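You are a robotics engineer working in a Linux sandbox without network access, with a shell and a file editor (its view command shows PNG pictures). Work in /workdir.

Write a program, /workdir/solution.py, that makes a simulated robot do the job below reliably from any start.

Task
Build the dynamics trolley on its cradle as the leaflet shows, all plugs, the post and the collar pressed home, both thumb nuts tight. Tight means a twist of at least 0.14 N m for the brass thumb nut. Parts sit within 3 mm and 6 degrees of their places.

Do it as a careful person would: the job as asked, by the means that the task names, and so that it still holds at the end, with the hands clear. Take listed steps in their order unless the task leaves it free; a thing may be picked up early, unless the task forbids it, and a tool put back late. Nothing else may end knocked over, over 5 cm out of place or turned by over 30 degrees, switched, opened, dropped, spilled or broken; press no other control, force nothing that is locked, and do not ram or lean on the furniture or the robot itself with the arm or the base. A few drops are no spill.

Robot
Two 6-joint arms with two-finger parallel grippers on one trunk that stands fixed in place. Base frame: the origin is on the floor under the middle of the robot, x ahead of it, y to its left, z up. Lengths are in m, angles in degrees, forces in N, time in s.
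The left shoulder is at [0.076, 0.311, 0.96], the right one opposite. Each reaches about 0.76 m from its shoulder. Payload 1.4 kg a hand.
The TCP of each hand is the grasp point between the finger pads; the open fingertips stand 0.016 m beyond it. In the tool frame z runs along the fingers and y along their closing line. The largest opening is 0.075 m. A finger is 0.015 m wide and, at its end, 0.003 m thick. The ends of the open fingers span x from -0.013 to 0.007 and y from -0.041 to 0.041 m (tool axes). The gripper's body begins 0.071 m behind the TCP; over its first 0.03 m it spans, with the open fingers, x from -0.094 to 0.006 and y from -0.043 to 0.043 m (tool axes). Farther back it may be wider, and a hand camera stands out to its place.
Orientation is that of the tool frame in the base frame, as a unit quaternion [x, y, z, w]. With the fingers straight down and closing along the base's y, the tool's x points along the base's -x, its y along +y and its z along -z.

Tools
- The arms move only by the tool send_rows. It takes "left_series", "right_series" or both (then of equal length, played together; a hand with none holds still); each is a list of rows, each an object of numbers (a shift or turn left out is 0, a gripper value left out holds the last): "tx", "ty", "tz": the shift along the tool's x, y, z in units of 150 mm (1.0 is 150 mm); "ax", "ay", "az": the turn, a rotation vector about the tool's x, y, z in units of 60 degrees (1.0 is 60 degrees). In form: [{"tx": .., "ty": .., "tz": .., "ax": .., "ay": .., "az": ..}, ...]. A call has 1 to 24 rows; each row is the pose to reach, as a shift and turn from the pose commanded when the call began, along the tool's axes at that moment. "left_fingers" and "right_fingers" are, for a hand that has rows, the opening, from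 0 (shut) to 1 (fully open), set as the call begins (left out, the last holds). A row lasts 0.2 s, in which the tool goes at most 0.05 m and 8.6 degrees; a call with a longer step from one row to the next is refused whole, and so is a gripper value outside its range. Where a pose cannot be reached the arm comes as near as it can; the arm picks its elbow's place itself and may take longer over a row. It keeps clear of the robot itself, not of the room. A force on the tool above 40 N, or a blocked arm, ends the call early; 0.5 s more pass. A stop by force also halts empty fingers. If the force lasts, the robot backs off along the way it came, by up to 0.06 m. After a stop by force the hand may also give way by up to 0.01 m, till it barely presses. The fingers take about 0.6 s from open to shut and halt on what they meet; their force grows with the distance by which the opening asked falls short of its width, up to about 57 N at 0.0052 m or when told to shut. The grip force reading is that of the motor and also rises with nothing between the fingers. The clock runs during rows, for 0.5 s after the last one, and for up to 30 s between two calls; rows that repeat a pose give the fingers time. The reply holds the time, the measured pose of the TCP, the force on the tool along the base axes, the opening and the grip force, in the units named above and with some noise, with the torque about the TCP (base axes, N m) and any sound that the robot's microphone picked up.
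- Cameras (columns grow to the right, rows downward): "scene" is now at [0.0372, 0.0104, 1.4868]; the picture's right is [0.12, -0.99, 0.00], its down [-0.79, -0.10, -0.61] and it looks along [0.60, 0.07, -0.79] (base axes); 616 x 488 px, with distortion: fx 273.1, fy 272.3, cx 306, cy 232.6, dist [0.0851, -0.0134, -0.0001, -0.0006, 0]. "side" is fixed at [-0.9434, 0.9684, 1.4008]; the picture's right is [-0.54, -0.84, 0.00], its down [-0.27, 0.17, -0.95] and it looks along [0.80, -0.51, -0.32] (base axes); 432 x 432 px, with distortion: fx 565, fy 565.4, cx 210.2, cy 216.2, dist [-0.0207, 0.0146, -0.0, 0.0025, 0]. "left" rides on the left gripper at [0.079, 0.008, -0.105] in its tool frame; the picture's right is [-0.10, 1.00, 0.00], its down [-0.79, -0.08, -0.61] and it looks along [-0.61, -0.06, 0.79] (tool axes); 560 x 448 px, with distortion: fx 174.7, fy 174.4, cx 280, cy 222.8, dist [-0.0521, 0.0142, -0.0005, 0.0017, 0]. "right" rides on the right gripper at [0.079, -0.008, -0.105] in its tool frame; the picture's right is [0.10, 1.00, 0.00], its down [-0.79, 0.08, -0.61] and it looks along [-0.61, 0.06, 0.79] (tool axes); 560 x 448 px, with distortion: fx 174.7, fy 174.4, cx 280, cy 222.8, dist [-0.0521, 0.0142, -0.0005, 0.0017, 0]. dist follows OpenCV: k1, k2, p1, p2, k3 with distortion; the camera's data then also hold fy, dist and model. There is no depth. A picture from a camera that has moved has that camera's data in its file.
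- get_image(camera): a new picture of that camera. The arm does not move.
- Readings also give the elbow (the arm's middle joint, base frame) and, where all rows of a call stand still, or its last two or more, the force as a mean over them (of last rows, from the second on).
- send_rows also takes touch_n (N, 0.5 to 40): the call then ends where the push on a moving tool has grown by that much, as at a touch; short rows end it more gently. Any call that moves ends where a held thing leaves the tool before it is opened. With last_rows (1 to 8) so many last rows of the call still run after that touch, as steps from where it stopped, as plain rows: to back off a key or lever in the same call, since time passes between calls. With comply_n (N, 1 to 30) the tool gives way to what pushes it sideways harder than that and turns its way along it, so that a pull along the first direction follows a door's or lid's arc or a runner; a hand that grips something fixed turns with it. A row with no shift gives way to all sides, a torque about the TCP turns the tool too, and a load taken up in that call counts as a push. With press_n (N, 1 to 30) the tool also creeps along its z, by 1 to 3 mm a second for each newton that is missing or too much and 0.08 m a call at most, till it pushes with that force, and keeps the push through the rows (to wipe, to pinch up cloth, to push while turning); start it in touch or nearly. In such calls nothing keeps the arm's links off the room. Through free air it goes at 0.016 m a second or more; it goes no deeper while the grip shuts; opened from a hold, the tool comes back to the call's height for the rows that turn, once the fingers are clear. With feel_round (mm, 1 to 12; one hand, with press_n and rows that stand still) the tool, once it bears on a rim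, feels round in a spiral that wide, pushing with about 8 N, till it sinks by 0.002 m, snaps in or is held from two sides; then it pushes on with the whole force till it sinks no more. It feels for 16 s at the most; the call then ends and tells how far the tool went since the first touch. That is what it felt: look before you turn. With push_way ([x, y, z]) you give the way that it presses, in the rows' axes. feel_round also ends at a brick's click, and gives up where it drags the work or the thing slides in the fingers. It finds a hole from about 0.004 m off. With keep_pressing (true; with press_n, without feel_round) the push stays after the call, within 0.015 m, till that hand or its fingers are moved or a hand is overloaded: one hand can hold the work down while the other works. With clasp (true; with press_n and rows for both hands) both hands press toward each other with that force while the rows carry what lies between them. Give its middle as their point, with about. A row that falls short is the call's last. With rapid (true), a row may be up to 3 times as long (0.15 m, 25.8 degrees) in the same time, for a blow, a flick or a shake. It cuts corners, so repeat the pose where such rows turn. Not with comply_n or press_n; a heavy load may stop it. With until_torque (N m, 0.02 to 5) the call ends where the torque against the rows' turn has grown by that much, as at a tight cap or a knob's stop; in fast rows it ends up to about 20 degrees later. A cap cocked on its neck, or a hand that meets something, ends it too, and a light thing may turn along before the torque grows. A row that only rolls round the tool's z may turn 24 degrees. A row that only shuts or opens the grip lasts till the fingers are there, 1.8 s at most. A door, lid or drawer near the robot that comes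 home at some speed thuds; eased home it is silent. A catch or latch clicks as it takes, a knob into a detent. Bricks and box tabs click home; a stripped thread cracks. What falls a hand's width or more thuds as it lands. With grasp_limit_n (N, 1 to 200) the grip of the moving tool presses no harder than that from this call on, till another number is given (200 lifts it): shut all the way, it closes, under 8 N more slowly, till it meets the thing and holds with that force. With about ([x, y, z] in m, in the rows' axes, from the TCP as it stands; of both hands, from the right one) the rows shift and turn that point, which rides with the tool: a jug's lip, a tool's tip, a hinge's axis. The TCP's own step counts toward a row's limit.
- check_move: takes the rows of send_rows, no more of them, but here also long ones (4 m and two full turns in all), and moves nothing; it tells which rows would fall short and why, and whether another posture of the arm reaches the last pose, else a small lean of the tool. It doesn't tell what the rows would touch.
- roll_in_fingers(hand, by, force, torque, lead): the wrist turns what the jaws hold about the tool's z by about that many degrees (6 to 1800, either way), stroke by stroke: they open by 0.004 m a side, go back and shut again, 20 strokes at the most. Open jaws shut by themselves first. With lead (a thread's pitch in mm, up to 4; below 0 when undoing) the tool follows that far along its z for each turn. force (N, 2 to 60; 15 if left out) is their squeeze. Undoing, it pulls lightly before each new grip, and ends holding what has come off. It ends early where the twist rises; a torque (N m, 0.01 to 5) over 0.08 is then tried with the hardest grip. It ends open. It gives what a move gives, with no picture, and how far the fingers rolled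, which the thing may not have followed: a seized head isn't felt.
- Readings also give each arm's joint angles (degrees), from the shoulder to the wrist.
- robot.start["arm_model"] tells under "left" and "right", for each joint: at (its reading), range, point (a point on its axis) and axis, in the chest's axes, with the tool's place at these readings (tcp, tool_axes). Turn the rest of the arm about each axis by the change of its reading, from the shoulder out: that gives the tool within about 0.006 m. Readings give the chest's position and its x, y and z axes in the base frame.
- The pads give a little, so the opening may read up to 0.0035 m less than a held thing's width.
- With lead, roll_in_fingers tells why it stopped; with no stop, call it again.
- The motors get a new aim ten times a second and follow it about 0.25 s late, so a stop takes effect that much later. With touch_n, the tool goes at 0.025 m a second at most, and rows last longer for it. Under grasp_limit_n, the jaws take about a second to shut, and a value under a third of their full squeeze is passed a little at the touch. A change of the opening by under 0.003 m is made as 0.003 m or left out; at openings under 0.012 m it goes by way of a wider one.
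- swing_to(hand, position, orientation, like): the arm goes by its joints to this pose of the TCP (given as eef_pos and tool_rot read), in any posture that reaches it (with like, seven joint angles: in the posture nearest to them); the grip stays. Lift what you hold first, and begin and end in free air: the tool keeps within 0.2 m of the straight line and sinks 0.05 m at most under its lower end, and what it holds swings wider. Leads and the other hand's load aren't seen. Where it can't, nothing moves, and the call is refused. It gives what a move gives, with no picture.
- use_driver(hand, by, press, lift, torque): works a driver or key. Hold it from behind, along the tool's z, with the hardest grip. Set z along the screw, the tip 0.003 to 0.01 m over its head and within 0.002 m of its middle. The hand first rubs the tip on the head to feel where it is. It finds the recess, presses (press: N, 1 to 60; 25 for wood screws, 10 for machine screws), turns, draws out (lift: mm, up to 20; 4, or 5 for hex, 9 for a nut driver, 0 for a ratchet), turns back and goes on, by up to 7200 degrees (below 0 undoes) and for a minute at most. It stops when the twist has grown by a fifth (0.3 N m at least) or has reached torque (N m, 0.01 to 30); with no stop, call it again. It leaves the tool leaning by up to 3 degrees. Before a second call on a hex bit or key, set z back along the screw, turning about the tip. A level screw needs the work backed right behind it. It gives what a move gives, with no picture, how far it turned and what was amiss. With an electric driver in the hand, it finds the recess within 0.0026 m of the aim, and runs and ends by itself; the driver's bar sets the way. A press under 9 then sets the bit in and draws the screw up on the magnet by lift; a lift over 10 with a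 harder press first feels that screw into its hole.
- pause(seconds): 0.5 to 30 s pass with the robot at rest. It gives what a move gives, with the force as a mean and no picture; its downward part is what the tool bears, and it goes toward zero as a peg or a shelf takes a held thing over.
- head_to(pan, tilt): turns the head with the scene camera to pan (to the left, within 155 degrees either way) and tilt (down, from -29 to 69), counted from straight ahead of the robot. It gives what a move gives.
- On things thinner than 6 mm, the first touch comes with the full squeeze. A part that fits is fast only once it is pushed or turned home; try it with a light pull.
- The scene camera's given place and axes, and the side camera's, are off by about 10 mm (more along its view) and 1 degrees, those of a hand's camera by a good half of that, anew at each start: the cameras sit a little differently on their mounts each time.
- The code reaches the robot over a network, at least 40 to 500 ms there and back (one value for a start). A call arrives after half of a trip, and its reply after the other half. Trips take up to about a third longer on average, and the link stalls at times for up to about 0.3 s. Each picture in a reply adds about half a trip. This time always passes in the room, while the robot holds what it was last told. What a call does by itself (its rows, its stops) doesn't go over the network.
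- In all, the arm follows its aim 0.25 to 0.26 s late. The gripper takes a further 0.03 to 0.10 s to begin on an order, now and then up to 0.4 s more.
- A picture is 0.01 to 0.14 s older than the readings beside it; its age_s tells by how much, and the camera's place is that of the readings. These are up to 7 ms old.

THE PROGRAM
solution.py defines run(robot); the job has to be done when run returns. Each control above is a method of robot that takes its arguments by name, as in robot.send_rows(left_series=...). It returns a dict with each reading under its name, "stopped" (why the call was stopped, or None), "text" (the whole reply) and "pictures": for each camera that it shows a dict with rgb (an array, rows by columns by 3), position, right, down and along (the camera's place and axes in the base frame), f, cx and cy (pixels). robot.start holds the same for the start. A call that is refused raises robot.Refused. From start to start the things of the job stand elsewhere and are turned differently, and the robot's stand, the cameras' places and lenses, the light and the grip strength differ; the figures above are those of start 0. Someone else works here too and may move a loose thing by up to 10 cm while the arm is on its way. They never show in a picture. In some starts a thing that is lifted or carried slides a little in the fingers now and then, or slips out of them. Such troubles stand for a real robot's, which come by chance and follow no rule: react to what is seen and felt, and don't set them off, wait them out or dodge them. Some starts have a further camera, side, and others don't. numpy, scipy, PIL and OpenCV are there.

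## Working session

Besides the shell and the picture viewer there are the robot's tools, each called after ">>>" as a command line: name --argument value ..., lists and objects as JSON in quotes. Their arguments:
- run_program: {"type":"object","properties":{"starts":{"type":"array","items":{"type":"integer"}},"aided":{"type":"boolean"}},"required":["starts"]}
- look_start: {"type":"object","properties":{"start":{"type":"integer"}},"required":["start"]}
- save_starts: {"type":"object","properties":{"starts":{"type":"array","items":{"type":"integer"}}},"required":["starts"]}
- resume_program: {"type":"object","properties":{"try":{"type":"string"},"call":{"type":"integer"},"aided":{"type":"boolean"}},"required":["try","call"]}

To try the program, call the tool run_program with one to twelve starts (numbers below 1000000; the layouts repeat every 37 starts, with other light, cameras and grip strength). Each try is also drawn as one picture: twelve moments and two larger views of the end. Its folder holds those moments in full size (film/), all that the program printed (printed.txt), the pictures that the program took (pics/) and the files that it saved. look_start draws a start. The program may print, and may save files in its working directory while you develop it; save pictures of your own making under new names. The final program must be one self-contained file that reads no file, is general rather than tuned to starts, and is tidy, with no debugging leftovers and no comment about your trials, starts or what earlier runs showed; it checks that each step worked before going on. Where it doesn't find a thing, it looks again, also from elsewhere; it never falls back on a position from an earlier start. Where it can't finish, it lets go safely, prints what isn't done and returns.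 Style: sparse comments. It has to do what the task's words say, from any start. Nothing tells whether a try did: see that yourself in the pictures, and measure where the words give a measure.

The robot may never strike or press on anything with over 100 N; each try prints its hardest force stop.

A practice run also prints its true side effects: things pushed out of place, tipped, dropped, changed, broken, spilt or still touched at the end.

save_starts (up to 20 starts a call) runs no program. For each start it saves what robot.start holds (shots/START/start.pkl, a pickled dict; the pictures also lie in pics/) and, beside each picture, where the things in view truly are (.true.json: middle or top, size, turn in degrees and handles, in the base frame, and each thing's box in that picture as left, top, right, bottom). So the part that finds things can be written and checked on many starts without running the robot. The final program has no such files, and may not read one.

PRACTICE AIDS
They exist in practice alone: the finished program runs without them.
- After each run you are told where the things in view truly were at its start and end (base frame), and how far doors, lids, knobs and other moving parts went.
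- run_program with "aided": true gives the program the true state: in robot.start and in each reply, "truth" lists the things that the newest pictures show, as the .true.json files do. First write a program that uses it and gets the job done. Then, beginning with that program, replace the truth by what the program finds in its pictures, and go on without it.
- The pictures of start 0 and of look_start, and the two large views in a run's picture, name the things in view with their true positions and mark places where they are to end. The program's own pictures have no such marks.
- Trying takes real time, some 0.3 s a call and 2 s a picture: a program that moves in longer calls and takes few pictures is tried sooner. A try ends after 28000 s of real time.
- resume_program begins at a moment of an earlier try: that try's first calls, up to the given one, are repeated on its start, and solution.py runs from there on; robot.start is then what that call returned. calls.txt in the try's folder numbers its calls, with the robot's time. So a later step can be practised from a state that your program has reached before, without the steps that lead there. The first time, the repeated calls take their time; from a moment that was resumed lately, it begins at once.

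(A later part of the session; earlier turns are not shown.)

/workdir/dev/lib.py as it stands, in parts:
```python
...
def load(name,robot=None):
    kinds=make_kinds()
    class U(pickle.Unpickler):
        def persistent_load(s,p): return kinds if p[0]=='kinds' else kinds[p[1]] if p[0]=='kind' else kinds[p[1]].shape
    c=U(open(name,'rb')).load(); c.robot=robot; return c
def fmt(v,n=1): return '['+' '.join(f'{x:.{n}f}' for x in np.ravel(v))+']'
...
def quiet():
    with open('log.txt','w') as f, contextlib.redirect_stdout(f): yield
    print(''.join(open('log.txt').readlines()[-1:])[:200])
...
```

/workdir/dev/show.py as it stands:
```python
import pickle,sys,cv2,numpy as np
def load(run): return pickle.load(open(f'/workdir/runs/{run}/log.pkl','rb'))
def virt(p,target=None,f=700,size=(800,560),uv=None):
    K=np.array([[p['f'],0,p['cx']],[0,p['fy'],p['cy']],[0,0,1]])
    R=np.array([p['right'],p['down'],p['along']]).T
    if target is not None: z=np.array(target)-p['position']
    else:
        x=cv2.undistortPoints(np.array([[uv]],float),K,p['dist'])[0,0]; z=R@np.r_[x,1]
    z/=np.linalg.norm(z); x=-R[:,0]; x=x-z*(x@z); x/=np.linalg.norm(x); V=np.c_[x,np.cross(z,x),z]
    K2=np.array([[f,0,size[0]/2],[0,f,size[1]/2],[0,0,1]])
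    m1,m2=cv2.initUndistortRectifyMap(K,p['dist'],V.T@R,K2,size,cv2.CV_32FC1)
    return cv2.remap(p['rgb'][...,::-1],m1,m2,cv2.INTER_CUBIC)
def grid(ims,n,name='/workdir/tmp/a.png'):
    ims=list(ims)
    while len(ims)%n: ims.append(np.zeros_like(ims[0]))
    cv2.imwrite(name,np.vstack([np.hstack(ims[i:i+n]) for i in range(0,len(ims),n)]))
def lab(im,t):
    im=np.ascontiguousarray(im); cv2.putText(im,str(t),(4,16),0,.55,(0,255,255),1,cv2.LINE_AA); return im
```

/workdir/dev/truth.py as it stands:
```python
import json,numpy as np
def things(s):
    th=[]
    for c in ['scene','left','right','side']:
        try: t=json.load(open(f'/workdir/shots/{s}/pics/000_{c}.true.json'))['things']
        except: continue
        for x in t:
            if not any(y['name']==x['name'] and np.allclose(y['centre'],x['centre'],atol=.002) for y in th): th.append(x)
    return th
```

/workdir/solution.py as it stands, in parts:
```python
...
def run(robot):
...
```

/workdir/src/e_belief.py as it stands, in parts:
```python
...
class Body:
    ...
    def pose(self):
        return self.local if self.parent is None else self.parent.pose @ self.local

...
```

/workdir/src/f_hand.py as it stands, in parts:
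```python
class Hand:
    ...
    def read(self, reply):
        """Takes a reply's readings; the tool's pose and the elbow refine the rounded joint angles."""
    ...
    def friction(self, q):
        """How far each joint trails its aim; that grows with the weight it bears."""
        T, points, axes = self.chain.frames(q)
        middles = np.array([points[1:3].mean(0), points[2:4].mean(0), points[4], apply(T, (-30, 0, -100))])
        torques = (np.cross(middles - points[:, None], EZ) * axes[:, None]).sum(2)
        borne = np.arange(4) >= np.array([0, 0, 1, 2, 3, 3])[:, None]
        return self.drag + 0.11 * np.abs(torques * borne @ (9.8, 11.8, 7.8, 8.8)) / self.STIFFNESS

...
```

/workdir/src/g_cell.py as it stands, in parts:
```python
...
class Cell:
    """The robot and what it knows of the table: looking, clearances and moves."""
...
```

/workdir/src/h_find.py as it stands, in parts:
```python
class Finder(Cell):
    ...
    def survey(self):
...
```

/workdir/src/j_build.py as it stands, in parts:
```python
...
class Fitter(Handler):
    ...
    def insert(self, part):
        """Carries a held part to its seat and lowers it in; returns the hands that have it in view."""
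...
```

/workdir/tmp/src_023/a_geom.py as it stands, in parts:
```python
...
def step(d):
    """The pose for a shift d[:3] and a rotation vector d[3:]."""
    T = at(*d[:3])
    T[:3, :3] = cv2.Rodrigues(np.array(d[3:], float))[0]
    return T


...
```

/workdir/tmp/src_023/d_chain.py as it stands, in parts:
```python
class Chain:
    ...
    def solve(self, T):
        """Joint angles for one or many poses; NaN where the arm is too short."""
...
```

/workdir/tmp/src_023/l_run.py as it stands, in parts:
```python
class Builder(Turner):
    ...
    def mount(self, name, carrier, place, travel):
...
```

```bash
cd /workdir && cat src/j_build.py src/k_turn.py src/l_run.py
```

```text
class Handler(Planner):
    """Picks parts up, passes them on and lays them down."""

    def holder(self, part):
        return part.parent if part.parent in self.hands else None

    def grip_on(self, part):
        hand = part.parent
        return Grip(hand, inv(part.local), hand.width)

    def way_out(self, hand, tool, width):
        """An opening, and the direction in which the open fingers get clear most freely."""
        options = []
        for play, share in itertools.product((PLAY, PLAY + 4, PLAY + 10), (1, 0.5, 0)):
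            opening, way = min(max(width + play, 13), 75), unit(share * EZ - (1 - share) * tool[:3, 2])
            tools = np.array([at(*way * d) @ tool for d in range(0, 46, 5)])
            gaps = self.gaps(tools, hand_points(hand.name, opening), 7)
            options.append((gaps.min() + 0.5 * gaps.mean() + 0.3 * min(hand.room(tools).min(), 8), opening, way))
        return max(options, key=lambda option: option[0])[1:]

    def let_go(self, hand):
        hand.held = None
        opening, way = self.way_out(hand, hand.pose, max(hand.width, hand.opening - PLAY))
        self.relax(hand, opening)
        self.slide(hand, at(*way * 40) @ hand.pose, 8)

    def back_off(self, hand):
        """Leaves a part to the other hand."""
        hand.held = None
        self.relax(hand, max(hand.width + PLAY, hand.opening, 13))
        self.slide(hand, hand.pose @ at(z=-55), 8)

    def shut(self, hand, part, width, squeeze):
        self.relax(hand, 0, grasp_limit_n=squeeze)
        hand.width = width
        for _ in range(3):
            if hand.opening > width + 1:
                self.relax(hand)
        if not self.grips_something(hand) or hand.opening > width + 2:
            raise Trouble(f'the {hand.name} fingers missed the {part.name}')

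    @staticmethod
    def grips_something(hand):
        return hand.opening > hand.width - 4.5

    def close_on(self, part, grip):
        hand, tool = grip.hand, part.pose @ grip.pose
        self.slide(hand, tool, 7, free=False)
        if self.settle(hand, tool, apply(tool, (0, 0, 12)), spread((0.9, 0.9, 0.8), 1.5), 5) > 4:
            raise Trouble(f'the {hand.name} fingers do not get to the {part.name}')
        self.shut(hand, part, grip.width, part.kind.squeeze)
        hand.held = part

    def approach(self, part, grip):
        """Brings the open fingers close to a part that stands still, and makes sure that it is there."""
        hand = grip.hand
        opening, way = self.way_out(hand, part.pose @ grip.pose, grip.width)
        self.travel(hand, at(*way * 45) @ part.pose @ grip.pose, opening)
        first = self.look(hand, *self.surroundings(part), part).get(part, 0)
        if first >= part.kind.shows:
            self.slide(hand, at(*way * 16) @ part.pose @ grip.pose)
        if min(first, self.look(hand, *self.surroundings(part), part).get(part, 1)) < part.kind.shows:
            raise Trouble(f'the {part.name} is not where it was')

    def grasp(self, part, grip):
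        self.approach(part, grip)
        self.close_on(part, grip)
        part.loosen(spread((0.4, 0.4, 0.1), (0.3, 0.3, 1)))
        self.look(grip.hand, *self.surroundings(part), part)
        part.attach(grip.hand)
        part.loosen(spread(0.25, 0.7))

    def lift(self, part, height):
        hand = self.holder(part)
        self.slide(hand, at(z=height) @ hand.pose, 6, free=False)
        self.check_hold(part)

    def check_hold(self, part, *others):
        """Looks at a held part, and follows it if it has slid in the fingers."""
        hand = self.holder(part)
        if not self.grips_something(hand):
            raise Trouble(f'the {part.name} slipped out')
        self.look(hand, *others)
        before, sight = self.belief.save(), (hand.picture, hand.camera, self.bodies(), [part])
        score = self.belief.fit(*sight).get(part, 1)
        for reach in (2, 5) if score < 0.7 else ():
            best = self.belief.save()
            self.belief.restore(before)
            part.loosen(spread((reach, 0.3, reach), (1, 3 * reach, 1)), hand.pose)
            slid = self.belief.fit(*sight).get(part, 0)
            if slid > max(score + 0.15, 0.4):
                score = slid
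            else:
                self.belief.restore(best)
        if score < part.kind.shows:
            raise Trouble(f'the {part.name} does not show in the fingers')

    def hand_over(self, part, grip):
        giver, taker = self.holder(part), grip.hand
        pose = self.meeting(part, self.grip_on(part), grip)
        if pose is None:
            raise Trouble(f'the hands cannot meet at the {part.name}')
        self.travel(giver, pose @ inv(part.local))
        self.check_hold(part)
        self.travel(taker, part.pose @ grip.pose @ at(z=-45), max(grip.width + PLAY, 13))
        self.look(taker, part)
        self.slide(taker, part.pose @ grip.pose @ at(z=-22))
        self.check_hold(part)
        self.look(taker, part)
        self.close_on(part, grip)
        part.loosen(spread(0.3, 1))
        self.look(giver, part)
        self.look(taker, part)
        part.attach(taker)
        self.back_off(giver)
        part.loosen(spread(0.3, 1))
        self.check_hold(part)
        self.look(giver, part)

    def set_down(self, part):
        """Lays a held part on a free spot of the table."""
        hand, kind = self.holder(part), part.kind
        spots = np.array([(x, y, TABLE) for x in range(220, 480, 30) for y in range(-240, 241, 30)], float)
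        free = self.gaps(np.eye(4), spots[:, None] + 12 * EZ, 150, [self.table]) - kind.shape.radius
        spots = spots[np.argsort(-np.minimum(free, 40) - 0.03 * hand.side * spots[:, 1])[:8]]
        rests = [rest @ same for rest in resting_poses(kind) for same in kind.same]
        hanging = turn(EY, 180) @ part.local
        rests.append(at(*-apply(hanging, kind.shape.centre) * (1, 1, 0)) @ hanging)
        points, options = np.vstack([self.load_points(hand), hand_points(hand.name, hand.opening + PLAY)]), []
        for rest in rests:
            tool = rest @ inv(part.local)
            tool = at(z=0.5 - apply(tool, points)[:, 2].min()) @ tool
            drop = apply(tool @ part.local, kind.shape.corners)[:, 2].min()
            tools = np.array([at(*spot) @ turn(EZ, yaw) @ tool for spot in spots for yaw in range(0, 360, 20)])
            room = np.minimum(hand.room(tools), hand.room(at(z=40) @ tools))
            costs = 0.3 * drop + tool[2, 2] + 3 * (rest is rests[-1]) - 0.03 * np.minimum(room, 25)
            options += [(cost, T) for cost, T in zip(costs[room > 6], tools[room > 6])]
        for _, tool in sorted(options, key=lambda option: option[0])[:300]:
            if self.gaps(tool, points, 12, [self.table]) >= 12:
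                self.travel(hand, at(z=35) @ tool)
                self.slide(hand, tool, 5, free=False)
                part.attach(self.table)
                return self.let_go(hand)
        raise Trouble(f'there is no room to lay the {part.name} down')


class Fitter(Handler):
    """Sets held parts into their seats."""

    def watch(self, hand, part, tool):
        """Takes the free hand's camera to where it sees the seat from another side; returns that hand."""
        other, point = self.other(hand), apply(tool @ part.local, part.shape.centre)
        self.send(other, [other.aim], 13)
        tools, sights, lengths = self.viewpoints(other, point, 130, 0.03)
        own = unit(point - (tool @ hand.mount)[:3, 3])
        merits = norm(np.cross(sights, own)) * norm(sights[:, :2]) ** 0.5 / lengths
        points = apply(tools, np.vstack([hand_points(other.name, other.opening, False), (-44, 0, -150), (-44, 0, -200)]))
        merits *= (other.side * (points[..., 1] - point[1])).min(1) > -45
        for q in (hand.q, hand.joints(tool)):
            merits *= hand.shape.distance(apply(inv(hand.pose_at(q)), points), 25).min(1) >= 25
            merits *= norm(points[:, :, None] - hand.spheres(q)[7:]).min((1, 2)) > 70
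        bodies, found = self.bodies(), []
        wanted = [bodies.index(b) for b in self.family(part.carrier) + [part]]
        for k in np.argsort(-merits)[:min(np.count_nonzero(merits), 300)]:
            q = other.joints(tools[k])
            if (all(norm(sights[k] - sights[j]) > 0.15 for _, j in found)
                    and all(self.arms_gap(other, q, p, 22) >= 22 for p in (hand.q, hand.joints(tool)))
                    and self.clearance(other, [q], 20)[0] >= 20):
                scene = [(b.shape, tools[k] if b is other else b.pose) for b in bodies]
                outline = Outline(other.picture, tools[k] @ other.camera.local, scene, wanted)
                mine = outline.body == wanted[-1]
                near = ~mine & (norm(outline.points - point) < 60)
                found.append((merits[k] * np.sqrt(mine.sum() * near.sum()) * lengths[k] ** 0.5, k))
                if len(found) == 10:
                    break
        for _, k in sorted(found, reverse=True):
            path = self.route(other, other.joints(tools[k]), 0)
            if path:
                self.follow(other, path)
                return [other]
        return []

    def offset(self, part):
        """The part's shift off its seat along the world's axes, and its angle to it."""
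        seats = part.carrier.pose @ part.place @ part.kind.same
        seat = seats[np.argmax((seats[:, :3, :3] * part.pose[:3, :3]).sum((1, 2)))]
        turned = rotvec(seat[:3, :3].T @ part.pose[:3, :3])
        return part.pose[:3, 3] - seat[:3, 3], np.degrees(norm(turned[:2] if part.kind.round else turned))

    def height(self, part):
        return self.offset(part)[0][2]

    def is_started(self, part):
        shift, degrees = self.offset(part)
        return norm(shift[:2]) < 2 and degrees < 5 and shift[2] < part.travel - 3

    def study(self, eyes, part):
        for eye in eyes:
            if eye is self.holder(part):
                self.check_hold(part, *self.family(self.cradle))
            else:
                self.look(eye, *self.family(self.cradle), part)

    def insert(self, part):
        """Carries a held part to its seat and lowers it in; returns the hands that have it in view."""
        hand, grip = self.holder(part), self.grip_on(part)
        stand = Stand(self, hand, part, part.carrier.pose @ part.place, grip.pose[None], np.array([grip.width]), part.travel + 10, 1)
        cost, tool = stand.best(0)
        if cost == np.inf:
            raise Trouble(f'the {part.name} cannot be set in with this grip')
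        part.place = inv(part.carrier.pose) @ tool @ part.local
        self.travel(hand, at(z=part.travel + 14) @ tool)
        eyes = [hand] + self.watch(hand, part, tool)
        for aside in ((0, 0), (0, 0), (1, 0), (-1, 0), (0, 1), (0, -1)):
            if self.enter(part, eyes, aside):
                return eyes
        raise Trouble(f'the {part.name} does not go in')

    def enter(self, part, eyes, aside):
        """Lines the part up over its seat and lowers it; returns whether it found its way in."""
        hand, travel = self.holder(part), part.travel

        def above(height, aside=aside):
            return at(*aside, height) @ part.carrier.pose @ part.place @ inv(part.local)

        shoulder = np.eye(6)[1] / hand.jacobian((part.carrier.pose @ part.place)[:3, 3])[2, 1]
        self.study(eyes, part)
        self.slide(hand, hand.pose_at(hand.joints(above(travel)) + 4 * shoulder), 5)
        self.study(eyes, part)
        ready = hand.pose_at(hand.joints(above(travel)) + 3.5 * shoulder)
        self.settle(hand, ready, (ready @ part.local)[:3, 3], spread((0.45, 0.45, 1.3), 1.0))
        self.follow(hand, [hand.q + shoulder * (travel - 2.5 - self.height(part)) * share for share in (0.5, 1)], free=False)
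        self.slide(hand, above(max(self.height(part) - 7, -1)), 3, free=False)
        if self.height(part) > travel - 3:
            self.push(hand, -(6 if part.kind.pressed else 3) * EZ, point=part.pose[:3, 3])
        if self.height(part) > travel - 3:
            part.loosen(spread(0.3, 0.7))
            return False
        self.slide(hand, above(-1, (0, 0)), 5, free=False)
        return True

    def press(self, part):
        """Pushes the held part down, ever harder if it has to snap home; returns whether it snapped."""
        hand, point = self.holder(part), part.pose[:3, 3]
        for force in (6, 12, 18, 24, 29) if part.kind.pressed else (3,):
            snapped = 'snap' in self.push(hand, -force * EZ, point=point).get('heard', '')
            if snapped:
                break
        for force in (1, 0):
            self.push(hand, -force * EZ, point=point)
        return snapped

    def finish(self, part, eyes):
        """Presses the part home, lets it go and sees whether it sits right."""
        hand = self.holder(part)
        snapped = self.press(part)
        part.attach(part.carrier)
        self.let_go(hand)
        self.chassis.loosen(spread((0.3, 0.3, 0.05), (0.05, 0.05, 0.2)))
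        part.loosen(spread((0.7, 0.7, 1.5), 1.5))
        score = max(self.look(eye, *self.family(self.cradle)).get(part, 0) for eye in eyes)
        for eye in eyes[1:]:
            self.travel(eye, eye.home)
        shift, degrees = self.offset(part)
        if score < part.kind.shows or norm(shift) > 3 or degrees > 6 or (part.kind.pressed and not snapped):
            raise Trouble(f'the {part.name} is not home')
        part.put(part.carrier, part.place, spread(0.4, 0.5))
        part.seated = True
class Turner(Fitter):
    """Screws the thumb nuts down."""

    THREAD, FULL_TURN, NOTCH = 5.8, 2150, 15
    # With this squeeze the pads slip at about 0.27 N m: well over what is asked, and too little to strip the thread.
    SQUEEZE, TIGHT = 42, 0.15

    def strokes(self, nut, seat):
        """A hand, and its grips in the seat's frame along the longest clockwise stroke that it can make."""
        poses, widths, costs, _ = nut.kind.grips
        chosen = np.flatnonzero((poses[:, 2, 2] < -0.3) & (costs < costs.min() + 1))
        best, count = (-np.inf, None, None), len(nut.kind.same)
        for hand in self.hands:
            stand = Stand(self, hand, nut, seat, poses[chosen], widths[chosen] + 4, 6, 1)
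            for n, i in enumerate(chosen):
                ring = np.tile(stand.costs[n], 2)
                for first, length in itertools.product(range(count), range(4, 12)):
                    merit = length - 1.5 * ring[first:first + length].max() - 2 * costs[i]
                    if merit > best[0]:
                        tools = stand.tools[n, (first + np.arange(length)[::-1]) % count]
                        gap = self.gaps(tools, hand_points(hand.name, widths[i] + PLAY + 4), 6.5, [nut]).min()
                        steady = np.abs(np.diff(hand.joints(tools), axis=0)).max() < 1
                        merit -= 0.7 * (6.5 - gap)
                        if steady and gap > 2.5 and merit > best[0]:
                            best = merit, hand, inv(seat) @ tools
        if best[1] is None:
            raise Trouble('no hand can turn the nut')
        return best[1:]

    def nut_place(self, nut, turned):
        return at(z=-self.THREAD * min(turned / self.FULL_TURN, 1)) @ nut.place

    def arc(self, hand, nut, grips, advance):
        """Joint angles along a stroke, which follows the thread and bears down a little."""
        places = [self.nut_place(nut, nut.turned + advance * k) for k in range(len(grips))]
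        return list(hand.joints(at(z=-0.5) @ nut.carrier.pose @ np.array(places) @ grips))

    def twists(self, hand, nut, path):
        """Makes a stroke notch by notch and yields the clockwise twist that the joints give at each."""
        for before, q in zip(path, path[1:]):
            self.follow(hand, list(np.linspace(before, q, 4)[1:]), free=False)
            yield (hand.torque + np.cross(hand.pose[:3, 3] - nut.pose[:3, 3], hand.force) / 1000)[2]

    def tighten(self, nut):
        hand, grips = self.strokes(nut, nut.carrier.pose @ self.nut_place(nut, np.inf))
        width, sweep = nut.kind.grips[1][0], self.NOTCH * (len(grips) - 1)
        self.approach(nut, Grip(hand, grips[0], width + 4))
        self.slide(hand, nut.pose @ grips[0], 7, opening=width + PLAY + 4)

        def rewind():
            self.relax(hand, width + PLAY + 4)
            self.follow(hand, self.arc(hand, nut, grips, 0)[-2::-1])

        def take_hold():
            nut.local = self.nut_place(nut, nut.turned)
            if nut.turned % 500 < sweep:
                self.look(hand, *self.surroundings(nut))
            tool = nut.pose @ grips[0]
            self.settle(hand, tool, apply(tool, (0, 0, 12)), spread(1.3, 2), 3)
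            self.shut(hand, nut, width, self.SQUEEZE)

        while nut.turned + sweep < self.FULL_TURN:
            take_hold()
            self.follow(hand, self.arc(hand, nut, grips, self.NOTCH)[1:], free=False)
            nut.turned += sweep
            rewind()
        # Strokes with open fingers tell how much of the twist is the joints' own friction.
        idle = []
        for _ in range(2):
            idle.append(list(self.twists(hand, nut, self.arc(hand, nut, grips, 0))))
            rewind()
        wanted = self.TIGHT + min(0.4 * np.std(np.subtract(*idle)), 0.05)
        felt, limit, end = [], nut.turned + sweep + 450, np.inf
        while nut.turned < min(end, limit):
            take_hold()
            for twist, friction in zip(self.twists(hand, nut, self.arc(hand, nut, grips, self.NOTCH)), np.mean(idle, 0)):
                nut.turned += self.NOTCH
                felt.append(twist - friction)
                if end == np.inf and len(felt) >= 3 and np.mean(felt[-3:]) > wanted:
                    end = max(nut.turned + self.NOTCH, self.FULL_TURN + 75)
                if nut.turned >= end:
                    break
            else:
                rewind()
        self.let_go(hand)
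        nut.put(nut.carrier, self.nut_place(nut, np.inf), spread((0.3, 0.3, 2.5), 0.5))
        self.look(hand, *self.family(self.cradle))
        left = self.height(nut) + self.THREAD
        if end == np.inf or left > 2.5:
            nut.turned = self.FULL_TURN * np.clip(1 - left / self.THREAD, 0, 0.9)
            raise Trouble('the nut is not tight')
        nut.put(nut.carrier, self.nut_place(nut, np.inf), spread(0.3, 0.5))
class Builder(Turner):
    """Works through the leaflet and deals with what goes wrong."""

    ATTEMPTS = 6

    def __init__(self, robot):
        super().__init__(robot)
        self.todo = list(STEPS)

    def bring(self, part, whim):
        """Takes a part from wherever it is to its seat."""
        if self.holder(part):
            _, grips = self.plan(part, self.grip_on(part), whim)
            if grips is None:
                self.set_down(part)
                self.refind(part)
        if not self.holder(part):
            _, grips = self.plan(part, None, whim)
            if grips is None:
                raise Trouble(f'no grip brings the {part.name} to its place')
            started = self.is_started(part)
            self.grasp(part, grips[0])
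            if started:
                return self.finish(part, [grips[0].hand])
            self.lift(part, 32)
        for grip in grips[1:]:
            self.hand_over(part, grip)
        self.finish(part, self.insert(part))

    def withdraw(self):
        """Gets both hands into free air, whatever they were doing."""
        for hand in self.hands:
            self.relax(hand)
            if hand.held and hand.held.parent is hand and not self.grips_something(hand):
                self.lose(hand.held, hand.pose[:3, 3])
            if hand.held and hand.held.parent is not hand:
                hand.held = None
        for hand in sorted(self.hands, key=lambda hand: hand.held is not None):
            other = self.other(hand)
            if not hand.held and other.held and norm(hand.pose[:3, 3] - other.pose[:3, 3]) < 150:
                self.back_off(hand)
            elif self.clearance(hand, [hand.q], 10)[0] < 10:
                if hand.held:
                    self.slide(hand, at(z=hand.held.travel + 10) @ hand.pose, 6, free=False)
                else:
                    self.let_go(hand)

    def mount(self, name, carrier, place, travel):
        part = min((p for p in self.parts if p.name == name and not p.seated), key=lambda p: not p.found)
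        part.carrier, part.place, part.travel = next(b for b in self.things if b.name == carrier), place, travel
        part.turned = 0
        for attempt in range(self.ATTEMPTS):
            try:
                if attempt:
                    self.withdraw()
                if (attempt or not part.found) and not self.holder(part) and not part.seated:
                    self.refind(part)
                if not part.seated:
                    self.bring(part, 0.5 * attempt)
                if name == 'nut':
                    self.tighten(part)
                return
            except Trouble as trouble:
                print(f'The {name}, attempt {attempt + 1}: {trouble}.')
        raise Trouble(f'the {name} could not be fitted')

    def build(self):
        self.survey()
        while self.todo:
            self.mount(*self.todo[0])
            del self.todo[0]
        self.park()

    def give_up(self):
        """Lays down what is held and takes the hands away, as far as that can be done."""
        steps = [self.withdraw] + [functools.partial(self.set_down, p) for p in self.parts if self.holder(p)] + [self.park]
        for action in steps:
            try:
                action()
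            except Trouble as trouble:
                print(f'While clearing away: {trouble}.')


def run(robot):
    builder = Builder(robot)
    try:
        builder.build()
    except Trouble as trouble:
        builder.give_up()
        print(f'Stopped: {trouble}. Not done:', ', '.join(name for name, *_ in builder.todo) or 'parking the hands')
    else:
        print('The trolley is built.')
```

```bash
cd /workdir && cat solution.py dev/lib.py dev/go.py dev/ed.py dev/lg.sh
```

```text
import sys; sys.path.insert(0,'/workdir/dev')
from lib import *
Dev=talkative(TOP)
TN={'wheel set':'wheel set','ballast':'ballast block','keeper':'axle keeper','buffer':'red buffer'}
class X(Dev):
    def true(s,part):
        r=s.robot.log[-1][3]; seat=apply(part.carrier.pose@part.place,part.shape.centre)
        ts=[t for t in r.get('truth',[]) if t['name']==TN[part.name]]
        if not ts: return 'T?'
        t=min(ts,key=lambda t:norm(np.array(t['centre'])*1000-seat)); return 'T'+fmt(np.array(t['centre'])*1000-seat)+f" tilt{t['tilt']}"
    def off(s,part): return Fitter.offset(s,part)[0]
    def insert(s,part):
        hand,grip=s.holder(part),s.grip_on(part); travel=part.travel
        stand=Stand(s,hand,part,part.carrier.pose@part.place,grip.pose[None],np.array([grip.width]),travel+10,1)
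        cost,tool=stand.best(0); part.place=inv(part.carrier.pose)@tool@part.local
        s.travel(hand,at(z=travel+16)@tool); eyes=[hand]+s.watch(hand,part,tool)
        s.say('lean',round(np.degrees(np.arccos(-tool[2,2]))),fmt(np.degrees(hand.q),0))
        rnd=np.random.default_rng(5)
        for trial in range(6):
            a=rnd.uniform(0,2*np.pi); aside=2.0*np.array([np.cos(a),np.sin(a)])*(trial<5); own=trial%2==1
            seat=part.carrier.pose@part.place; J=hand.jacobian(seat[:3,3]); shoulder=np.eye(6)[1]/J[2,1]
            level=[np.eye(6)[j]-shoulder*J[2,j] for j in (2,3)]
            j=2+int(np.argmax([norm(J[:2]@v)/(abs(v[1])+.1) for v in level])); v=level[j-2]*np.sign(J[2,j]); v/=norm(J[:2]@v); out=J[:2]@v; side=unit(J[:2,0])
            length=5.0
            if own: aside=aside-out*length/2
            def above(h): return at(*aside,h)@part.carrier.pose@part.place@inv(part.local)
            if trial: s.follow(hand,[hand.q+shoulder*(travel+8-s.off(part)[2])*k for k in (.5,1)],free=False)
            s.study(eyes,part)
            s.slide(hand,hand.pose_at(hand.joints(above(travel))+7*shoulder),5,free=False)
            if not trial: s.study(eyes,part)
            ready=hand.pose_at(hand.joints(above(travel))+6*shoulder)
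            s.settle(hand,ready,(ready@part.local)[:3,3],spread((.7,.7,2),1.0),5)
            s.say('READY',trial,'own' if own else 'feel',fmt(aside),fmt(s.off(part)),s.true(part))
            s.follow(hand,[hand.q+shoulder*(travel-5-s.off(part)[2])*k for k in (.5,1)],free=False)
            s.say(' dropped',fmt(s.off(part)),fmt(hand.force),s.true(part))
            if own:
                drag=3.; q0=hand.q; v0=s.off(part)[:2]@out; lag=0; n=8
                for k in range(1,n+1):
                    p=s.off(part); way=(-1)**k; fr=hand.friction(hand.q)
                    if p[2]<travel-4.5: break
                    change=np.eye(6)[0]*(way*(2.8+drag)-(p[:2]-aside)@side)/norm(J[:2,0])+v*max(v0+length*k/n-p[:2]@out+lag,0)-5*shoulder
                    aim=hand.q+hand.bias+change+np.sign(change)*fr
                    s.send(hand,[aim,aim])
                    p=s.off(part); u=(p[:2]-aside)@side
                    drag=np.clip(drag+.6*(2.8-way*u),0,12); lag=np.clip(lag+.6*(v0+length*k/n-p[:2]@out),-2,8)
                    s.say(f'  stroke j{j} u{u:.1f} v{p[:2]@out-v0:.1f} h{p[2]:.1f} drag{drag:.1f} lag{lag:.1f}',fmt(np.degrees(hand.q-q0),2),fmt(hand.force),s.true(part))
                s.push(hand,-3*EZ,point=part.pose[:3,3]); s.say(' pushed',fmt(s.off(part)),s.true(part))
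            else:
                Jt=hand.jacobian(hand.pose[:3,3])[:3]; way=unit(Jt@(hand.jacobian(part.pose[:3,3])[:3].T@-EZ/hand.STIFFNESS)) if trial!=2 else -EZ
                t=s.robot.t
                s.call(s.robot.send_rows,**{hand.name+'_series':[{}]*2},press_n=6,feel_round=6,push_way=(hand.pose[:3,:3].T@way).tolist())
                s.say(' felt',f'{s.robot.t-t:.0f}s',fmt(way,2),fmt(s.off(part)),fmt(hand.force),s.true(part))
                q=hand.q; s.swing(hand,hand.q+hand.bias); s.say(' swung',fmt(np.degrees(hand.q-q),2))
            s.relax(hand); s.say(' relaxed',fmt(s.off(part)),s.true(part))
            part.loosen(spread(.5,1)); s.study(eyes,part); s.say('RESULT',part.name,trial,'own' if own else 'feel',fmt(s.off(part)),s.true(part),s.snaps)
            if s.snaps: break
        return eyes
    def press(s,part):
        hand,point=s.holder(part),part.pose[:3,3]; n=s.snaps
        for f in (6,9,12,15,18,21,24) if part.kind.pressed else (3,):
            if s.snaps: break
            s.push(hand,-f*EZ,point=point); s.say('press',f,fmt(s.off(part)),fmt(hand.force),s.true(part))
        for f in (1,0): s.push(hand,-f*EZ,point=point)
        r=s.snaps>0; s.snaps=0; return r
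def run(robot):
    r=Rec(robot); c=X(r); c.ATTEMPTS=1
    with quiet():
        c.survey(); c.say('surveyed')
        for k in (1,2,6,4):
            try: c.mount(*STEPS[k]); c.say('DONE',k,STEPS[k][0])
            except Exception:
                traceback.print_exc(file=sys.stdout)
                try:
                    for h in c.hands: c.swing(h,h.q+h.bias)
                    c.withdraw()
                    if any(h.held for h in c.hands): break
                except Exception: break
    r.save()
import sys,os,pickle,time,glob,traceback,json
sys.path.insert(0,'/workdir/dev')
for _f in sorted(glob.glob('/workdir/src/*.py')): exec(compile(open(_f).read(),_f,'exec'))
np.set_printoptions(precision=2,suppress=True,linewidth=170)
from show import grid,lab
from truth import things
def overlay(pic,cam,bodies,wanted,scale=3,box=None,flip=True):
    im=cv2.resize(np.clip(pic.rgb[...,::-1],0,255).astype(np.uint8),None,fx=scale,fy=scale,interpolation=cv2.INTER_CUBIC)
    o=Outline(pic,cam,[(b.shape,b.pose) for b in bodies],[bodies.index(b) for b in wanted],3)
    if len(o.uv):
        for (u,v),m in zip((o.uv+.5)*scale-.5,o.match()): cv2.circle(im,(int(u*16),int(v*16)),13,(0,255,0) if m>.3 else (255,0,255),-1,cv2.LINE_AA,4)
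    if box: im=im[box[1]*scale:box[3]*scale,box[0]*scale:box[2]*scale]
    return cv2.rotate(im,cv2.ROTATE_180) if flip else im
class Rec:
    """Records all calls."""
    def __init__(s,robot,n=0): s.robot=robot; s.start=robot.start; s.Refused=robot.Refused; s.log=[]; s.n=n; s.t=0; s.truth=None
    def __getattr__(s,name):
        if name.startswith('__'): raise AttributeError(name)
        def f(**k):
            r=getattr(s.robot,name)(**k); s.n+=1; s.log.append((s.n,name,k,r)); s.t=r.get('time_s',s.t)
            if 'truth' in r and name=='get_image': s.truth=r['truth']
            return r
        return f
    def save(s): pickle.dump((s.start,s.log),open('log.pkl','wb'))
class Replay:
    Refused=RuntimeError
    def __init__(s,run): s.start,s.log=pickle.load(open(glob.glob(f'/workdir/runs/{run}/log.pkl')[0],'rb')); s.i=0; s.n=0; s.t=0; s.truth=None
    def __getattr__(s,name):
        if name.startswith('__'): raise AttributeError(name)
        def f(**k):
            n,nm,kk,r=s.log[s.i]; assert nm==name,(n,nm,name); s.i+=1; s.n=n; s.t=r.get('time_s',s.t)
            if 'truth' in r and name=='get_image': s.truth=r['truth']
            return r
        return f
def dump(c,name):
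    r=c.robot; c.robot=None
    try:
        class P(pickle.Pickler):
            def persistent_id(s,o):
                for k,v in c.kinds.items():
                    if o is v: return ('kind',k)
                    if o is v.shape: return ('shape',k)
                if o is c.kinds: return ('kinds',0)
        for h in c.hands: h.picture._tones={}
        P(open(name,'wb')).dump(c)
    finally: c.robot=r
def load(name,robot=None):
    kinds=make_kinds()
    class U(pickle.Unpickler):
        def persistent_load(s,p): return kinds if p[0]=='kinds' else kinds[p[1]] if p[0]=='kind' else kinds[p[1]].shape
    c=U(open(name,'rb')).load(); c.robot=robot; return c
def fmt(v,n=1): return '['+' '.join(f'{x:.{n}f}' for x in np.ravel(v))+']'
def six(d): return fmt(d[:3])+fmt(np.degrees(d[3:]))
def talkative(base):
    class Dev(base):
        def say(s,*a): print(f'#{s.robot.n} {s.robot.t:.0f}s',*a,flush=True)
        def call(s,control,**k):
            r=super().call(control,**k)
            extra=[l for l in r['text'].split('\n') if l.strip() and not l.startswith(('time_s','left_','right_','chest','head')) and 'joints allow' not in l]
            if extra: s.say('   TEXT',' | '.join(extra)[:400],fmt(max((h.force for h in s.hands),key=norm)))
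            return r
        def look(s,hand,*wanted):
            before=wanted[-1].pose if wanted else None; cam=hand.camera.pose
            sc=super().look(hand,*wanted)
            focus=getattr(s,'focus',None); s.compare()
            if wanted:
                p=focus if focus in wanted else wanted[-1]; first=wanted[0]
                ref=s.chassis if (s.chassis in wanted and p.parent in s.hands) else p.parent if p.parent in s.hands else hand
                s.say(f'  look {hand.name[0]}',first.name,f'{sc.get(first,9):.2f}',p.name,f'{sc.get(p,9):.2f}','local',six(unstep(inv(s.ref)@p.local)) if p.parent in s.hands and getattr(s,'refp',None) is p.parent else '', 'doubt',six(np.sqrt(np.abs(np.diag(s.belief.doubt(p,ref))))))
                s.picture(hand,p,wanted)
            return sc
        def compare(s):
            names={'wheel set':'wheel set','ballast block':'ballast','trolley deck':'deck','brass mass':'brass mass','red mass':'red mass','timing card':'card','axle keeper':'keeper','brass thumb nut':'nut','mass post':'post','grip collar':'collar','card clip':'clip','red buffer':'buffer','tow hitch':'tow eye'}
            told=s.__dict__.setdefault('_told',{})
            for t in s.robot.truth or []:
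                ps=[p for p in s.parts if p.name==names.get(t['name'])]
                if ps and all(p.found for p in ps) and s.robot.n>14:
                    d=min((np.array(t['centre'])*1000-apply(p.pose,p.shape.centre) for p in ps),key=norm)
                    if norm(d)>9 and norm(told.get(t['name'],0)-d)>6: s.say('  TRUTH',t['name'],fmt(d,0),t['centre'],t['yaw'],t['tilt']); told[t['name']]=d
        def settle(s,hand,*a,**k):
            n=s.robot.n; r=super().settle(hand,*a,**k); s.say(f'  settle {r:.2f} in',s.robot.n-n); return r
        def offset(s,part):
            o=super().offset(part); h=s.holder(part); t=' '.join(['    offset',fmt(o[0]),f'{o[1]:.1f}',fmt(h.force) if h else '',f'{h.opening:.1f}' if h else ''])
            if t!=getattr(s,'_last','') and norm(o[0])<80: s.say(t)
            s._last=t; return o
        def check_hold(s,part,*o):
            before=part.local.copy()
            try: super().check_hold(part,*o)
            finally:
                hand=part.parent; ol=Outline(hand.picture,hand.camera.pose,[(b.shape,b.pose) for b in s.bodies()],[s.bodies().index(part)])
                s.say('  hold',hand.name[0],part.name,f'{ol.match().mean() if len(ol.uv) else 9:.2f} n{len(ol.uv)}','moved',six(unstep(inv(before)@part.local)),f'{hand.opening:.1f}'); s.picture(hand,part,[*o,part])
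        def picture(s,hand,p,wanted):
            os.makedirs('ov',exist_ok=True)
            uv=hand.picture.project(apply(inv(hand.camera.pose),apply(p.pose,p.shape.centre)))
            u,v=np.clip(uv,(90,70),hand.picture.size-(90,70)).astype(int)
            try: cv2.imwrite(f'ov/{s.robot.n:04d}.jpg',lab(overlay(hand.picture,hand.camera.pose,s.bodies(),list(wanted),3,(u-90,v-70,u+90,v+70)),f'{s.robot.n} {hand.name[0]} {p.name}'))
            except Exception as e: print(e)
        def twists(s,*a):
            out=[]
            try:
                for t in super().twists(*a): out.append(t); yield t
            finally: s.say('  twists',fmt(out,2),a[1].turned,f'{a[0].opening:.1f}')
        def strokes(s,*a):
            h,g=super().strokes(*a); s.say('STROKES',h.name,len(g),round(np.degrees(np.arccos(-g[0,2,2])))); return h,g
        def close_on(s,part,grip):
            s.ref,s.refp=inv(grip.pose),grip.hand
            try: super().close_on(part,grip)
            finally: s.say('  closed',f'{grip.hand.opening:.1f}/{grip.width:.1f}',six(unstep(inv(part.pose@grip.pose)@grip.hand.pose)))
        def plan(s,part,*a):
            t=time.time(); r=super().plan(part,*a); s.focus=part
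            lean=lambda T:round(np.degrees(np.arccos(np.clip(-T[2,2],-1,1))))
            s.say('PLAN',part.name,f'{r[0]:.1f}',[(g.hand.name[0],round(float(g.width)),lean(part.pose@g.pose)) for g in r[1] or []],f'{time.time()-t:.0f}s'); return r
        def inspect(s,part,spot):
            r=super().inspect(part,spot); s.say('inspect',part.name,fmt(spot),r,six(unstep(part.pose))); return r
    Dev.__qualname__=Dev.__name__='Dev'; globals()['Dev']=Dev
    return Dev
def sheet(run,ns,cols=3):
    d=glob.glob(f'/workdir/runs/{run}*')[0]
    fs=[f for f in sorted(glob.glob(d+'/ov/*.jpg')) if int(f[-8:-4]) in ns]
    grid([cv2.imread(f) for f in fs],cols)
import contextlib
TOP=globals().get('Builder') or Turner
def refresh(c):
    c.cradle.shape=cradle_shape(); c.chassis.shape=chassis_shape()
@contextlib.contextmanager
def quiet():
    with open('log.txt','w') as f, contextlib.redirect_stdout(f): yield
    print(''.join(open('log.txt').readlines()[-1:])[:200])
def zoom(run,ns,cols=3,crop=(120,90,420,330),s=1):
    d=glob.glob(f'/workdir/runs/{run}*')[0]; ims=[]
    for n in ns:
        im=cv2.imread(f'{d}/ov/{n:04d}.jpg')[crop[1]:crop[3],crop[0]:crop[2]]; ims.append(lab(cv2.resize(im,None,fx=s,fy=s,interpolation=cv2.INTER_AREA if s<1 else cv2.INTER_CUBIC),n))
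    grid(ims,cols)
"""python3 dev/go.py FIRST LAST [RUN CALL]: writes a dev solution.py"""
import sys,glob
a,b=sys.argv[1:3]
if len(sys.argv)>3:
    d=glob.glob(f'/workdir/runs/{sys.argv[3]}*')[0]
    init=f"r=Rec(robot,{sys.argv[4]}); c=load('{d}/s{sys.argv[4]}.pkl',r); refresh(c)"; first='pass'
else: init='r=Rec(robot); c=Dev(r)'; first="c.survey(); c.say('surveyed'); dump(c,f's{r.n}.pkl')"
open('/workdir/solution.py','w').write(f'''import sys; sys.path.insert(0,'/workdir/dev')
from lib import *
Dev=talkative(TOP)
def run(robot):
    {init}
    with quiet():
        try:
            {first}
            for k in range({a},{b}):
                c.mount(*STEPS[k]); c.say('DONE',k,STEPS[k][0]); dump(c,f's{{r.n}}.pkl')
        except Exception: traceback.print_exc(file=sys.stdout); dump(c,f'x{{r.n}}.pkl')
    r.save()
''')
class Edit:
    def __init__(s,f): s.f='/workdir/'+(f if '/' in f else [x for x in ('src/'+y for y in __import__('os').listdir('/workdir/src')) if x.startswith('src/'+f+'_')][0]); s.s=open(s.f).read()
    def __call__(s,a,b):
        assert a in s.s,a
        s.s=s.s.replace(a,b); open(s.f,'w').write(s.s); return s
    def between(s,a,b,new):
        i=s.s.index(a); j=s.s.index(b,i) if b else len(s.s); s.s=s.s[:i]+new+s.s[j:]; open(s.f,'w').write(s.s); return s
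#!/bin/bash
# lg.sh RUN FROM TO
awk -v a=$2 -v b=$3 '/^#/{n=substr($1,2)+0} n>=a&&n<=b' /workdir/runs/$1/log.txt | grep -v -E 'TEXT stops so far: [0-9]+ \[|^  File|^    ' | sed -E 's/^(#[0-9]+) [0-9]+s +/\1 /; s/ local  doubt.*//; s/ doubt.*//; s/the commanded pose is now the measured one//; s/-?\b0\.0([] ])/0\1/g' | cut -c1-170
```

```bash
cd /workdir && cat runs/024_start0/log.txt | tail -30; echo; bash dev/lg.sh 024_start2 125 150 | tail -40; cat tmp/jl.py; ls runs/024_start0 runs/024_start2; cat runs/024_start0/calls.txt
```

```text
#8 11s   look l board 0.60 keeper 0.01 local  doubt [0.7 0.9 0.8][0.5 0.5 0.5]
#10 15s   look l cradle 0.56 chassis 0.67 local  doubt [0.5 0.4 0.4][0.2 0.2 0.2]
#13 23s   look r board 0.74 post 9.00 local  doubt [0.7 0.7 0.7][0.4 0.4 0.6]

#126 offset [-0.7 0.5 -0.4] 0.4  
#126 DONE 1 wheel set
#126 PLAN ballast 2.6 [('l', 60, 30)] 1s
#128 look l board 0.79 ballast 0.51
#130 look l board 0.75 ballast 0.56
#132 settle 0.86 in 1
#133 closed 59.5/60.0 [-0.1 0.6 0.3][0 -0.3 -0.3]
#134 look l board 0.76 ballast 0.55
#136 TRUTH ballast block [-9 -1 -2] [0.629, 0.438, 0.8] -93.0 1
#136 hold l ballast 0.67 n86 moved [-0.3 -1.0 -0.7][-1.9 1.2 0.4] 59.5
The ballast, attempt 1: the right arm is held up.
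Traceback (most recent call last):
lib.Trouble: the ballast could not be fitted
import sys; sys.path.insert(0,'/workdir/dev')
from lib import *
Dev=talkative(TOP)
def joints(run,a,b):
    d=glob.glob(f'/workdir/runs/{run}')[0]
    st,log=pickle.load(open(d+'/log.pkl','rb'))
    c=load(sorted(glob.glob(d+'/x*.pkl')+glob.glob(d+'/s*.pkl'),key=os.path.getmtime)[-1])
    cmd={}; sc=np.repeat([150,np.pi/3],3)
    for n,name,k,r in log:
        if n>b: break
        if name=='get_image': continue
        for h in c.hands:
            q0=h.q; h.read(r)
            if name=='swing_to' and k['hand']==h.name:
                T=at(*np.array(k['position'])*1000); T[:3,:3]=Rotation.from_quat(k['orientation']).as_matrix(); cmd[h.name]=T
            if h.name+'_series' in k and h.name in cmd:
                rows=k[h.name+'_series']; Ts=[cmd[h.name]@step(np.array([w[x] for x in ('tx','ty','tz','ax','ay','az')])*sc) for w in rows]; cmd[h.name]=Ts[-1]
                if n>=a: print(n,h.name[0],len(rows),'dq',fmt(np.degrees(h.q-q0),2),'aim-q',fmt(np.degrees(h.chain.solve(Ts[-1])-h.q),2),'tcp',fmt(h.pose[:3,3]),'F',fmt(h.force),f'{h.opening:.1f}',r.get('heard',''))
            if r['stopped']: cmd[h.name]=h.chain.pose(h.q)
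    for h in c.hands: print(h.name,'q',fmt(np.degrees(h.q),0),'fric',fmt(np.degrees(h.friction(h.q)),2)); print((h.jacobian(h.pose[:3,3])[:3]*np.pi/180).round(1))
if __name__=='__main__': joints(sys.argv[1],int(sys.argv[2]),int(sys.argv[3]))
runs/024_start0:
calls.txt
film
film.png
log.txt
ov
pics
printed.txt
solution.py

runs/024_start2:
calls.txt
film
film.png
log.pkl
log.txt
ov
pics
printed.txt
solution.py
1 1.5 s send_rows
2 2.5 s swing_to
3 3.5 s swing_to
4 4.5 s swing_to
5 5.8 s head_to
6 6.1 s get_image
7 10.6 s send_rows
8 10.9 s get_image
9 14.8 s send_rows
10 15.0 s get_image
11 19.8 s send_rows
12 23.4 s send_rows
13 23.6 s get_image
14 28.1 s send_rows
```

```bash
cd /workdir && cat runs/024_start0/printed.txt | tail; cat > tmp/held.py <<'E'
import sys; sys.path.insert(0,'/workdir/dev')
from lib import *
def joints(run,a,b):
    d=glob.glob(f'/workdir/runs/{run}')[0]
    st,log=pickle.load(open(d+'/log.pkl','rb'))
    class R: start=st
    c=Cell(R)
    cmd={}; sc=np.repeat([150,np.pi/3],3)
    for n,name,k,r in log:
        if n>b: break
        if name=='get_image': continue
        for h in c.hands:
            q0=h.q; h.read(r)
            if name=='swing_to' and k['hand']==h.name:
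                T=at(*np.array(k['position'])*1000); T[:3,:3]=Rotation.from_quat(k['orientation']).as_matrix(); cmd[h.name]=T
                if n>=a: print(n,'swing',h.name,fmt(np.degrees(h.chain.solve(T)-h.q),2))
            if h.name+'_series' in k and h.name in cmd:
                rows=k[h.name+'_series']; Ts=[cmd[h.name]@step(np.array([w.get(x,0) for x in ('tx','ty','tz','ax','ay','az')])*sc) for w in rows]; cmd[h.name]=Ts[-1]
                if n>=a:
                    print(n,h.name[0],len(rows),f"t{r['time_s']:.1f}",'q',fmt(np.degrees(h.q),1),'dq',fmt(np.degrees(h.q-q0),1),'aim-q',fmt(np.degrees(h.chain.solve(Ts[-1])-h.q),2),'F',fmt(h.force),f'{h.opening:.1f}',r.get('heard',''))
                    print('    ',[l for l in r['text'].split('\n') if l.strip() and not l.startswith(('time_s','left_','right_','chest','head'))])
            if r['stopped']: cmd[h.name]=h.chain.pose(h.q)
joints(sys.argv[1],int(sys.argv[2]),int(sys.argv[3]))
E
python3 tmp/held.py 024_start2 135 146; bash dev/lg.sh 024_start19 125 150 | tail -8
```

```text
    ~~~~~~~~~^^^^^^^^^^^^^^^^^^^^^^^^^^^^^^^^^^^
  File "/workdir/src/h_find.py", line 102, in view
    self.travel(hand, T)
    ~~~~~~~~~~~^^^^^^^^^
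  File "/workdir/src/g_cell.py", line 198, in travel
    self.follow(hand, path, opening=opening)
    ~~~~~~~~~~~^^^^^^^^^^^^^^^^^^^^^^^^^^^^^
  File "/workdir/src/g_cell.py", line 137, in follow
    raise Trouble(f'the {hand.name} arm is held up')
lib.Trouble: the right arm is held up
135 l 8 t228.1 q [-15.3 60.9 51.7 38.2 80.2 -19.4] dq [-0.0 -2.1 -2.8 5.6 0.1 0.0] aim-q [0.03 -3.07 -2.13 -0.46 -0.02 -0.08] F [-1.2 -0.8 -4.5] 59.5 
     ["left joints allow a turn about the tool's z of: [100.0, -140.0]"]
137 l 23 t234.1 q [28.1 59.4 50.4 41.0 101.6 20.7] dq [43.4 -1.5 -1.3 2.9 21.4 40.1] aim-q [0.01 0.04 0.84 -2.80 0.81 0.55] F [0.1 0.1 -0.6] 59.5 
     ["left joints allow a turn about the tool's z of: [140.0, -90.0]"]
138 r 1 t235.0 q [-30.5 6.8 97.4 75.3 88.6 -29.8] dq [0.0 -0.0 0.0 -0.0 0.0 -0.0] aim-q [-0.32 -0.63 0.63 -0.53 -0.57 -0.85] F [1.4 -1.3 1.2] 13.6 
     ["right joints allow a turn about the tool's z of: [160.0, -90.0]"]
139 r 21 t240.2 q [11.5 52.5 93.6 -38.3 48.6 47.9] dq [41.9 45.7 -3.8 -113.6 -40.0 77.7] aim-q [-0.02 1.69 -1.50 -1.79 -0.99 1.08] F [-4.6 -0.1 1.9] 13.6 
     ["right joints allow a turn about the tool's z of: [60.0, -160.0]"]
140 swing left [-0.10 -1.50 -0.68 -1.45 0.31 0.05]
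141 swing right [0.08 0.03 -0.25 -0.02 0.11 0.12]
142 l 2 t243.3 q [28.1 59.4 50.5 40.9 101.6 20.7] dq [0.0 -0.0 -0.0 0.0 0.0 0.1] aim-q [-0.10 -1.53 -0.78 -1.41 0.31 -0.09] F [0.9 0.2 -3.5] 59.5 
     ["left joints allow a turn about the tool's z of: [140.0, -100.0]"]
143 r 2 t244.4 q [11.3 52.5 93.5 -38.6 48.6 48.1] dq [-0.1 0.0 -0.0 0.0 -0.0 -0.0] aim-q [0.04 -0.10 -0.18 0.10 0.10 0.09] F [-1.2 -0.3 0.2] 13.6 
     ["right joints allow a turn about the tool's z of: [70.0, -160.0]"]
144 r 2 t245.6 q [11.3 52.5 93.5 -38.6 48.6 48.1] dq [0.0 -0.0 0.0 -0.0 0.0 -0.0] aim-q [-0.03 -0.08 -0.20 0.12 0.09 0.10] F [-1.3 -0.4 -0.9] 13.6 
     ["right joints allow a turn about the tool's z of: [70.0, -160.0]"]
145 r 8 t248.0 q [7.2 44.6 106.0 -41.8 44.6 46.5] dq [-4.1 -7.9 12.4 -3.2 -4.0 -1.6] aim-q [-0.40 -1.86 0.79 -0.96 -0.72 -0.78] F [3.0 0.9 -2.3] 13.6 
     ["right joints allow a turn about the tool's z of: [70.0, -160.0]"]
146 l 5 t249.7 q [28.0 58.9 47.5 44.7 101.6 20.6] dq [-0.0 -0.5 -2.9 3.8 0.0 -0.1] aim-q [-0.08 -3.14 -1.73 -0.53 0.25 0.04] F [0.4 0.9 -5.8] 59.5 
     ["left joints allow a turn about the tool's z of: [140.0, -100.0]"]
#125 closed 59.7/60.0 [0.1 0.4 -0.4][0.1 0.3 0]
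#126 look l board 0.81 ballast 0.40
#128 hold l ballast 0.71 n86 moved [-0.1 -0.3 -0.1][-0.8 0 0] 59.7
The ballast, attempt 1: the right arm is held up.
Traceback (most recent call last):
lib.Trouble: the ballast could not be fitted
```

```bash
cd /workdir && mkdir -p tmp/rp && cd tmp/rp && cat > ../rp.py <<'E'
import sys; sys.path.insert(0,'/workdir/dev')
from lib import *
src=open('/workdir/runs/024_start2/solution.py').read().split('def run(')[0]
exec(src)
class Y(X):
    def follow(s,hand,path,*a,**k):
        try: super().follow(hand,path,*a,**k)
        except Trouble:
            print('FAIL',fmt(np.degrees(path[-1]),2),fmt(np.degrees(hand.q),2),fmt(np.degrees(hand.aim),2),fmt(np.degrees(hand.friction(hand.q)),2),fmt(np.degrees(hand.trim),2),file=sys.stderr); raise SystemExit
class RR(Replay):
    def __getattr__(s,name):
        f=super().__getattr__(name)
        def g(**k):
            kk=s.log[s.i][2]
            if repr(kk)!=repr(k): print('DIFF',s.log[s.i][0],name,file=sys.stderr)
            return f(**k)
        return g
r=RR('024_start2'); c=Y(r); c.ATTEMPTS=1
with quiet():
    c.survey()
    for k in (1,2): c.mount(*STEPS[k])
E
time python3 ../rp.py 2>&1 | tail
```

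```text
DIFF 127 send_rows
DIFF 129 send_rows
DIFF 131 send_rows
DIFF 132 send_rows
DIFF 133 send_rows
DIFF 135 send_rows
DIFF 137 send_rows
DIFF 138 send_rows
DIFF 139 send_rows
FAIL [11.71 54.23 91.06 -36.50 48.23 47.18] [11.47 52.49 93.59 -38.26 48.60 47.92] [11.75 55.60 90.12 -37.57 47.70 47.86] [0.07 1.44 0.75 1.17 0.61 0.59] [-0.03 -0.09 -0.19 0.09 0.09 0.09]
real	0m21.049s
user	0m33.382s
sys	0m0.461s
```

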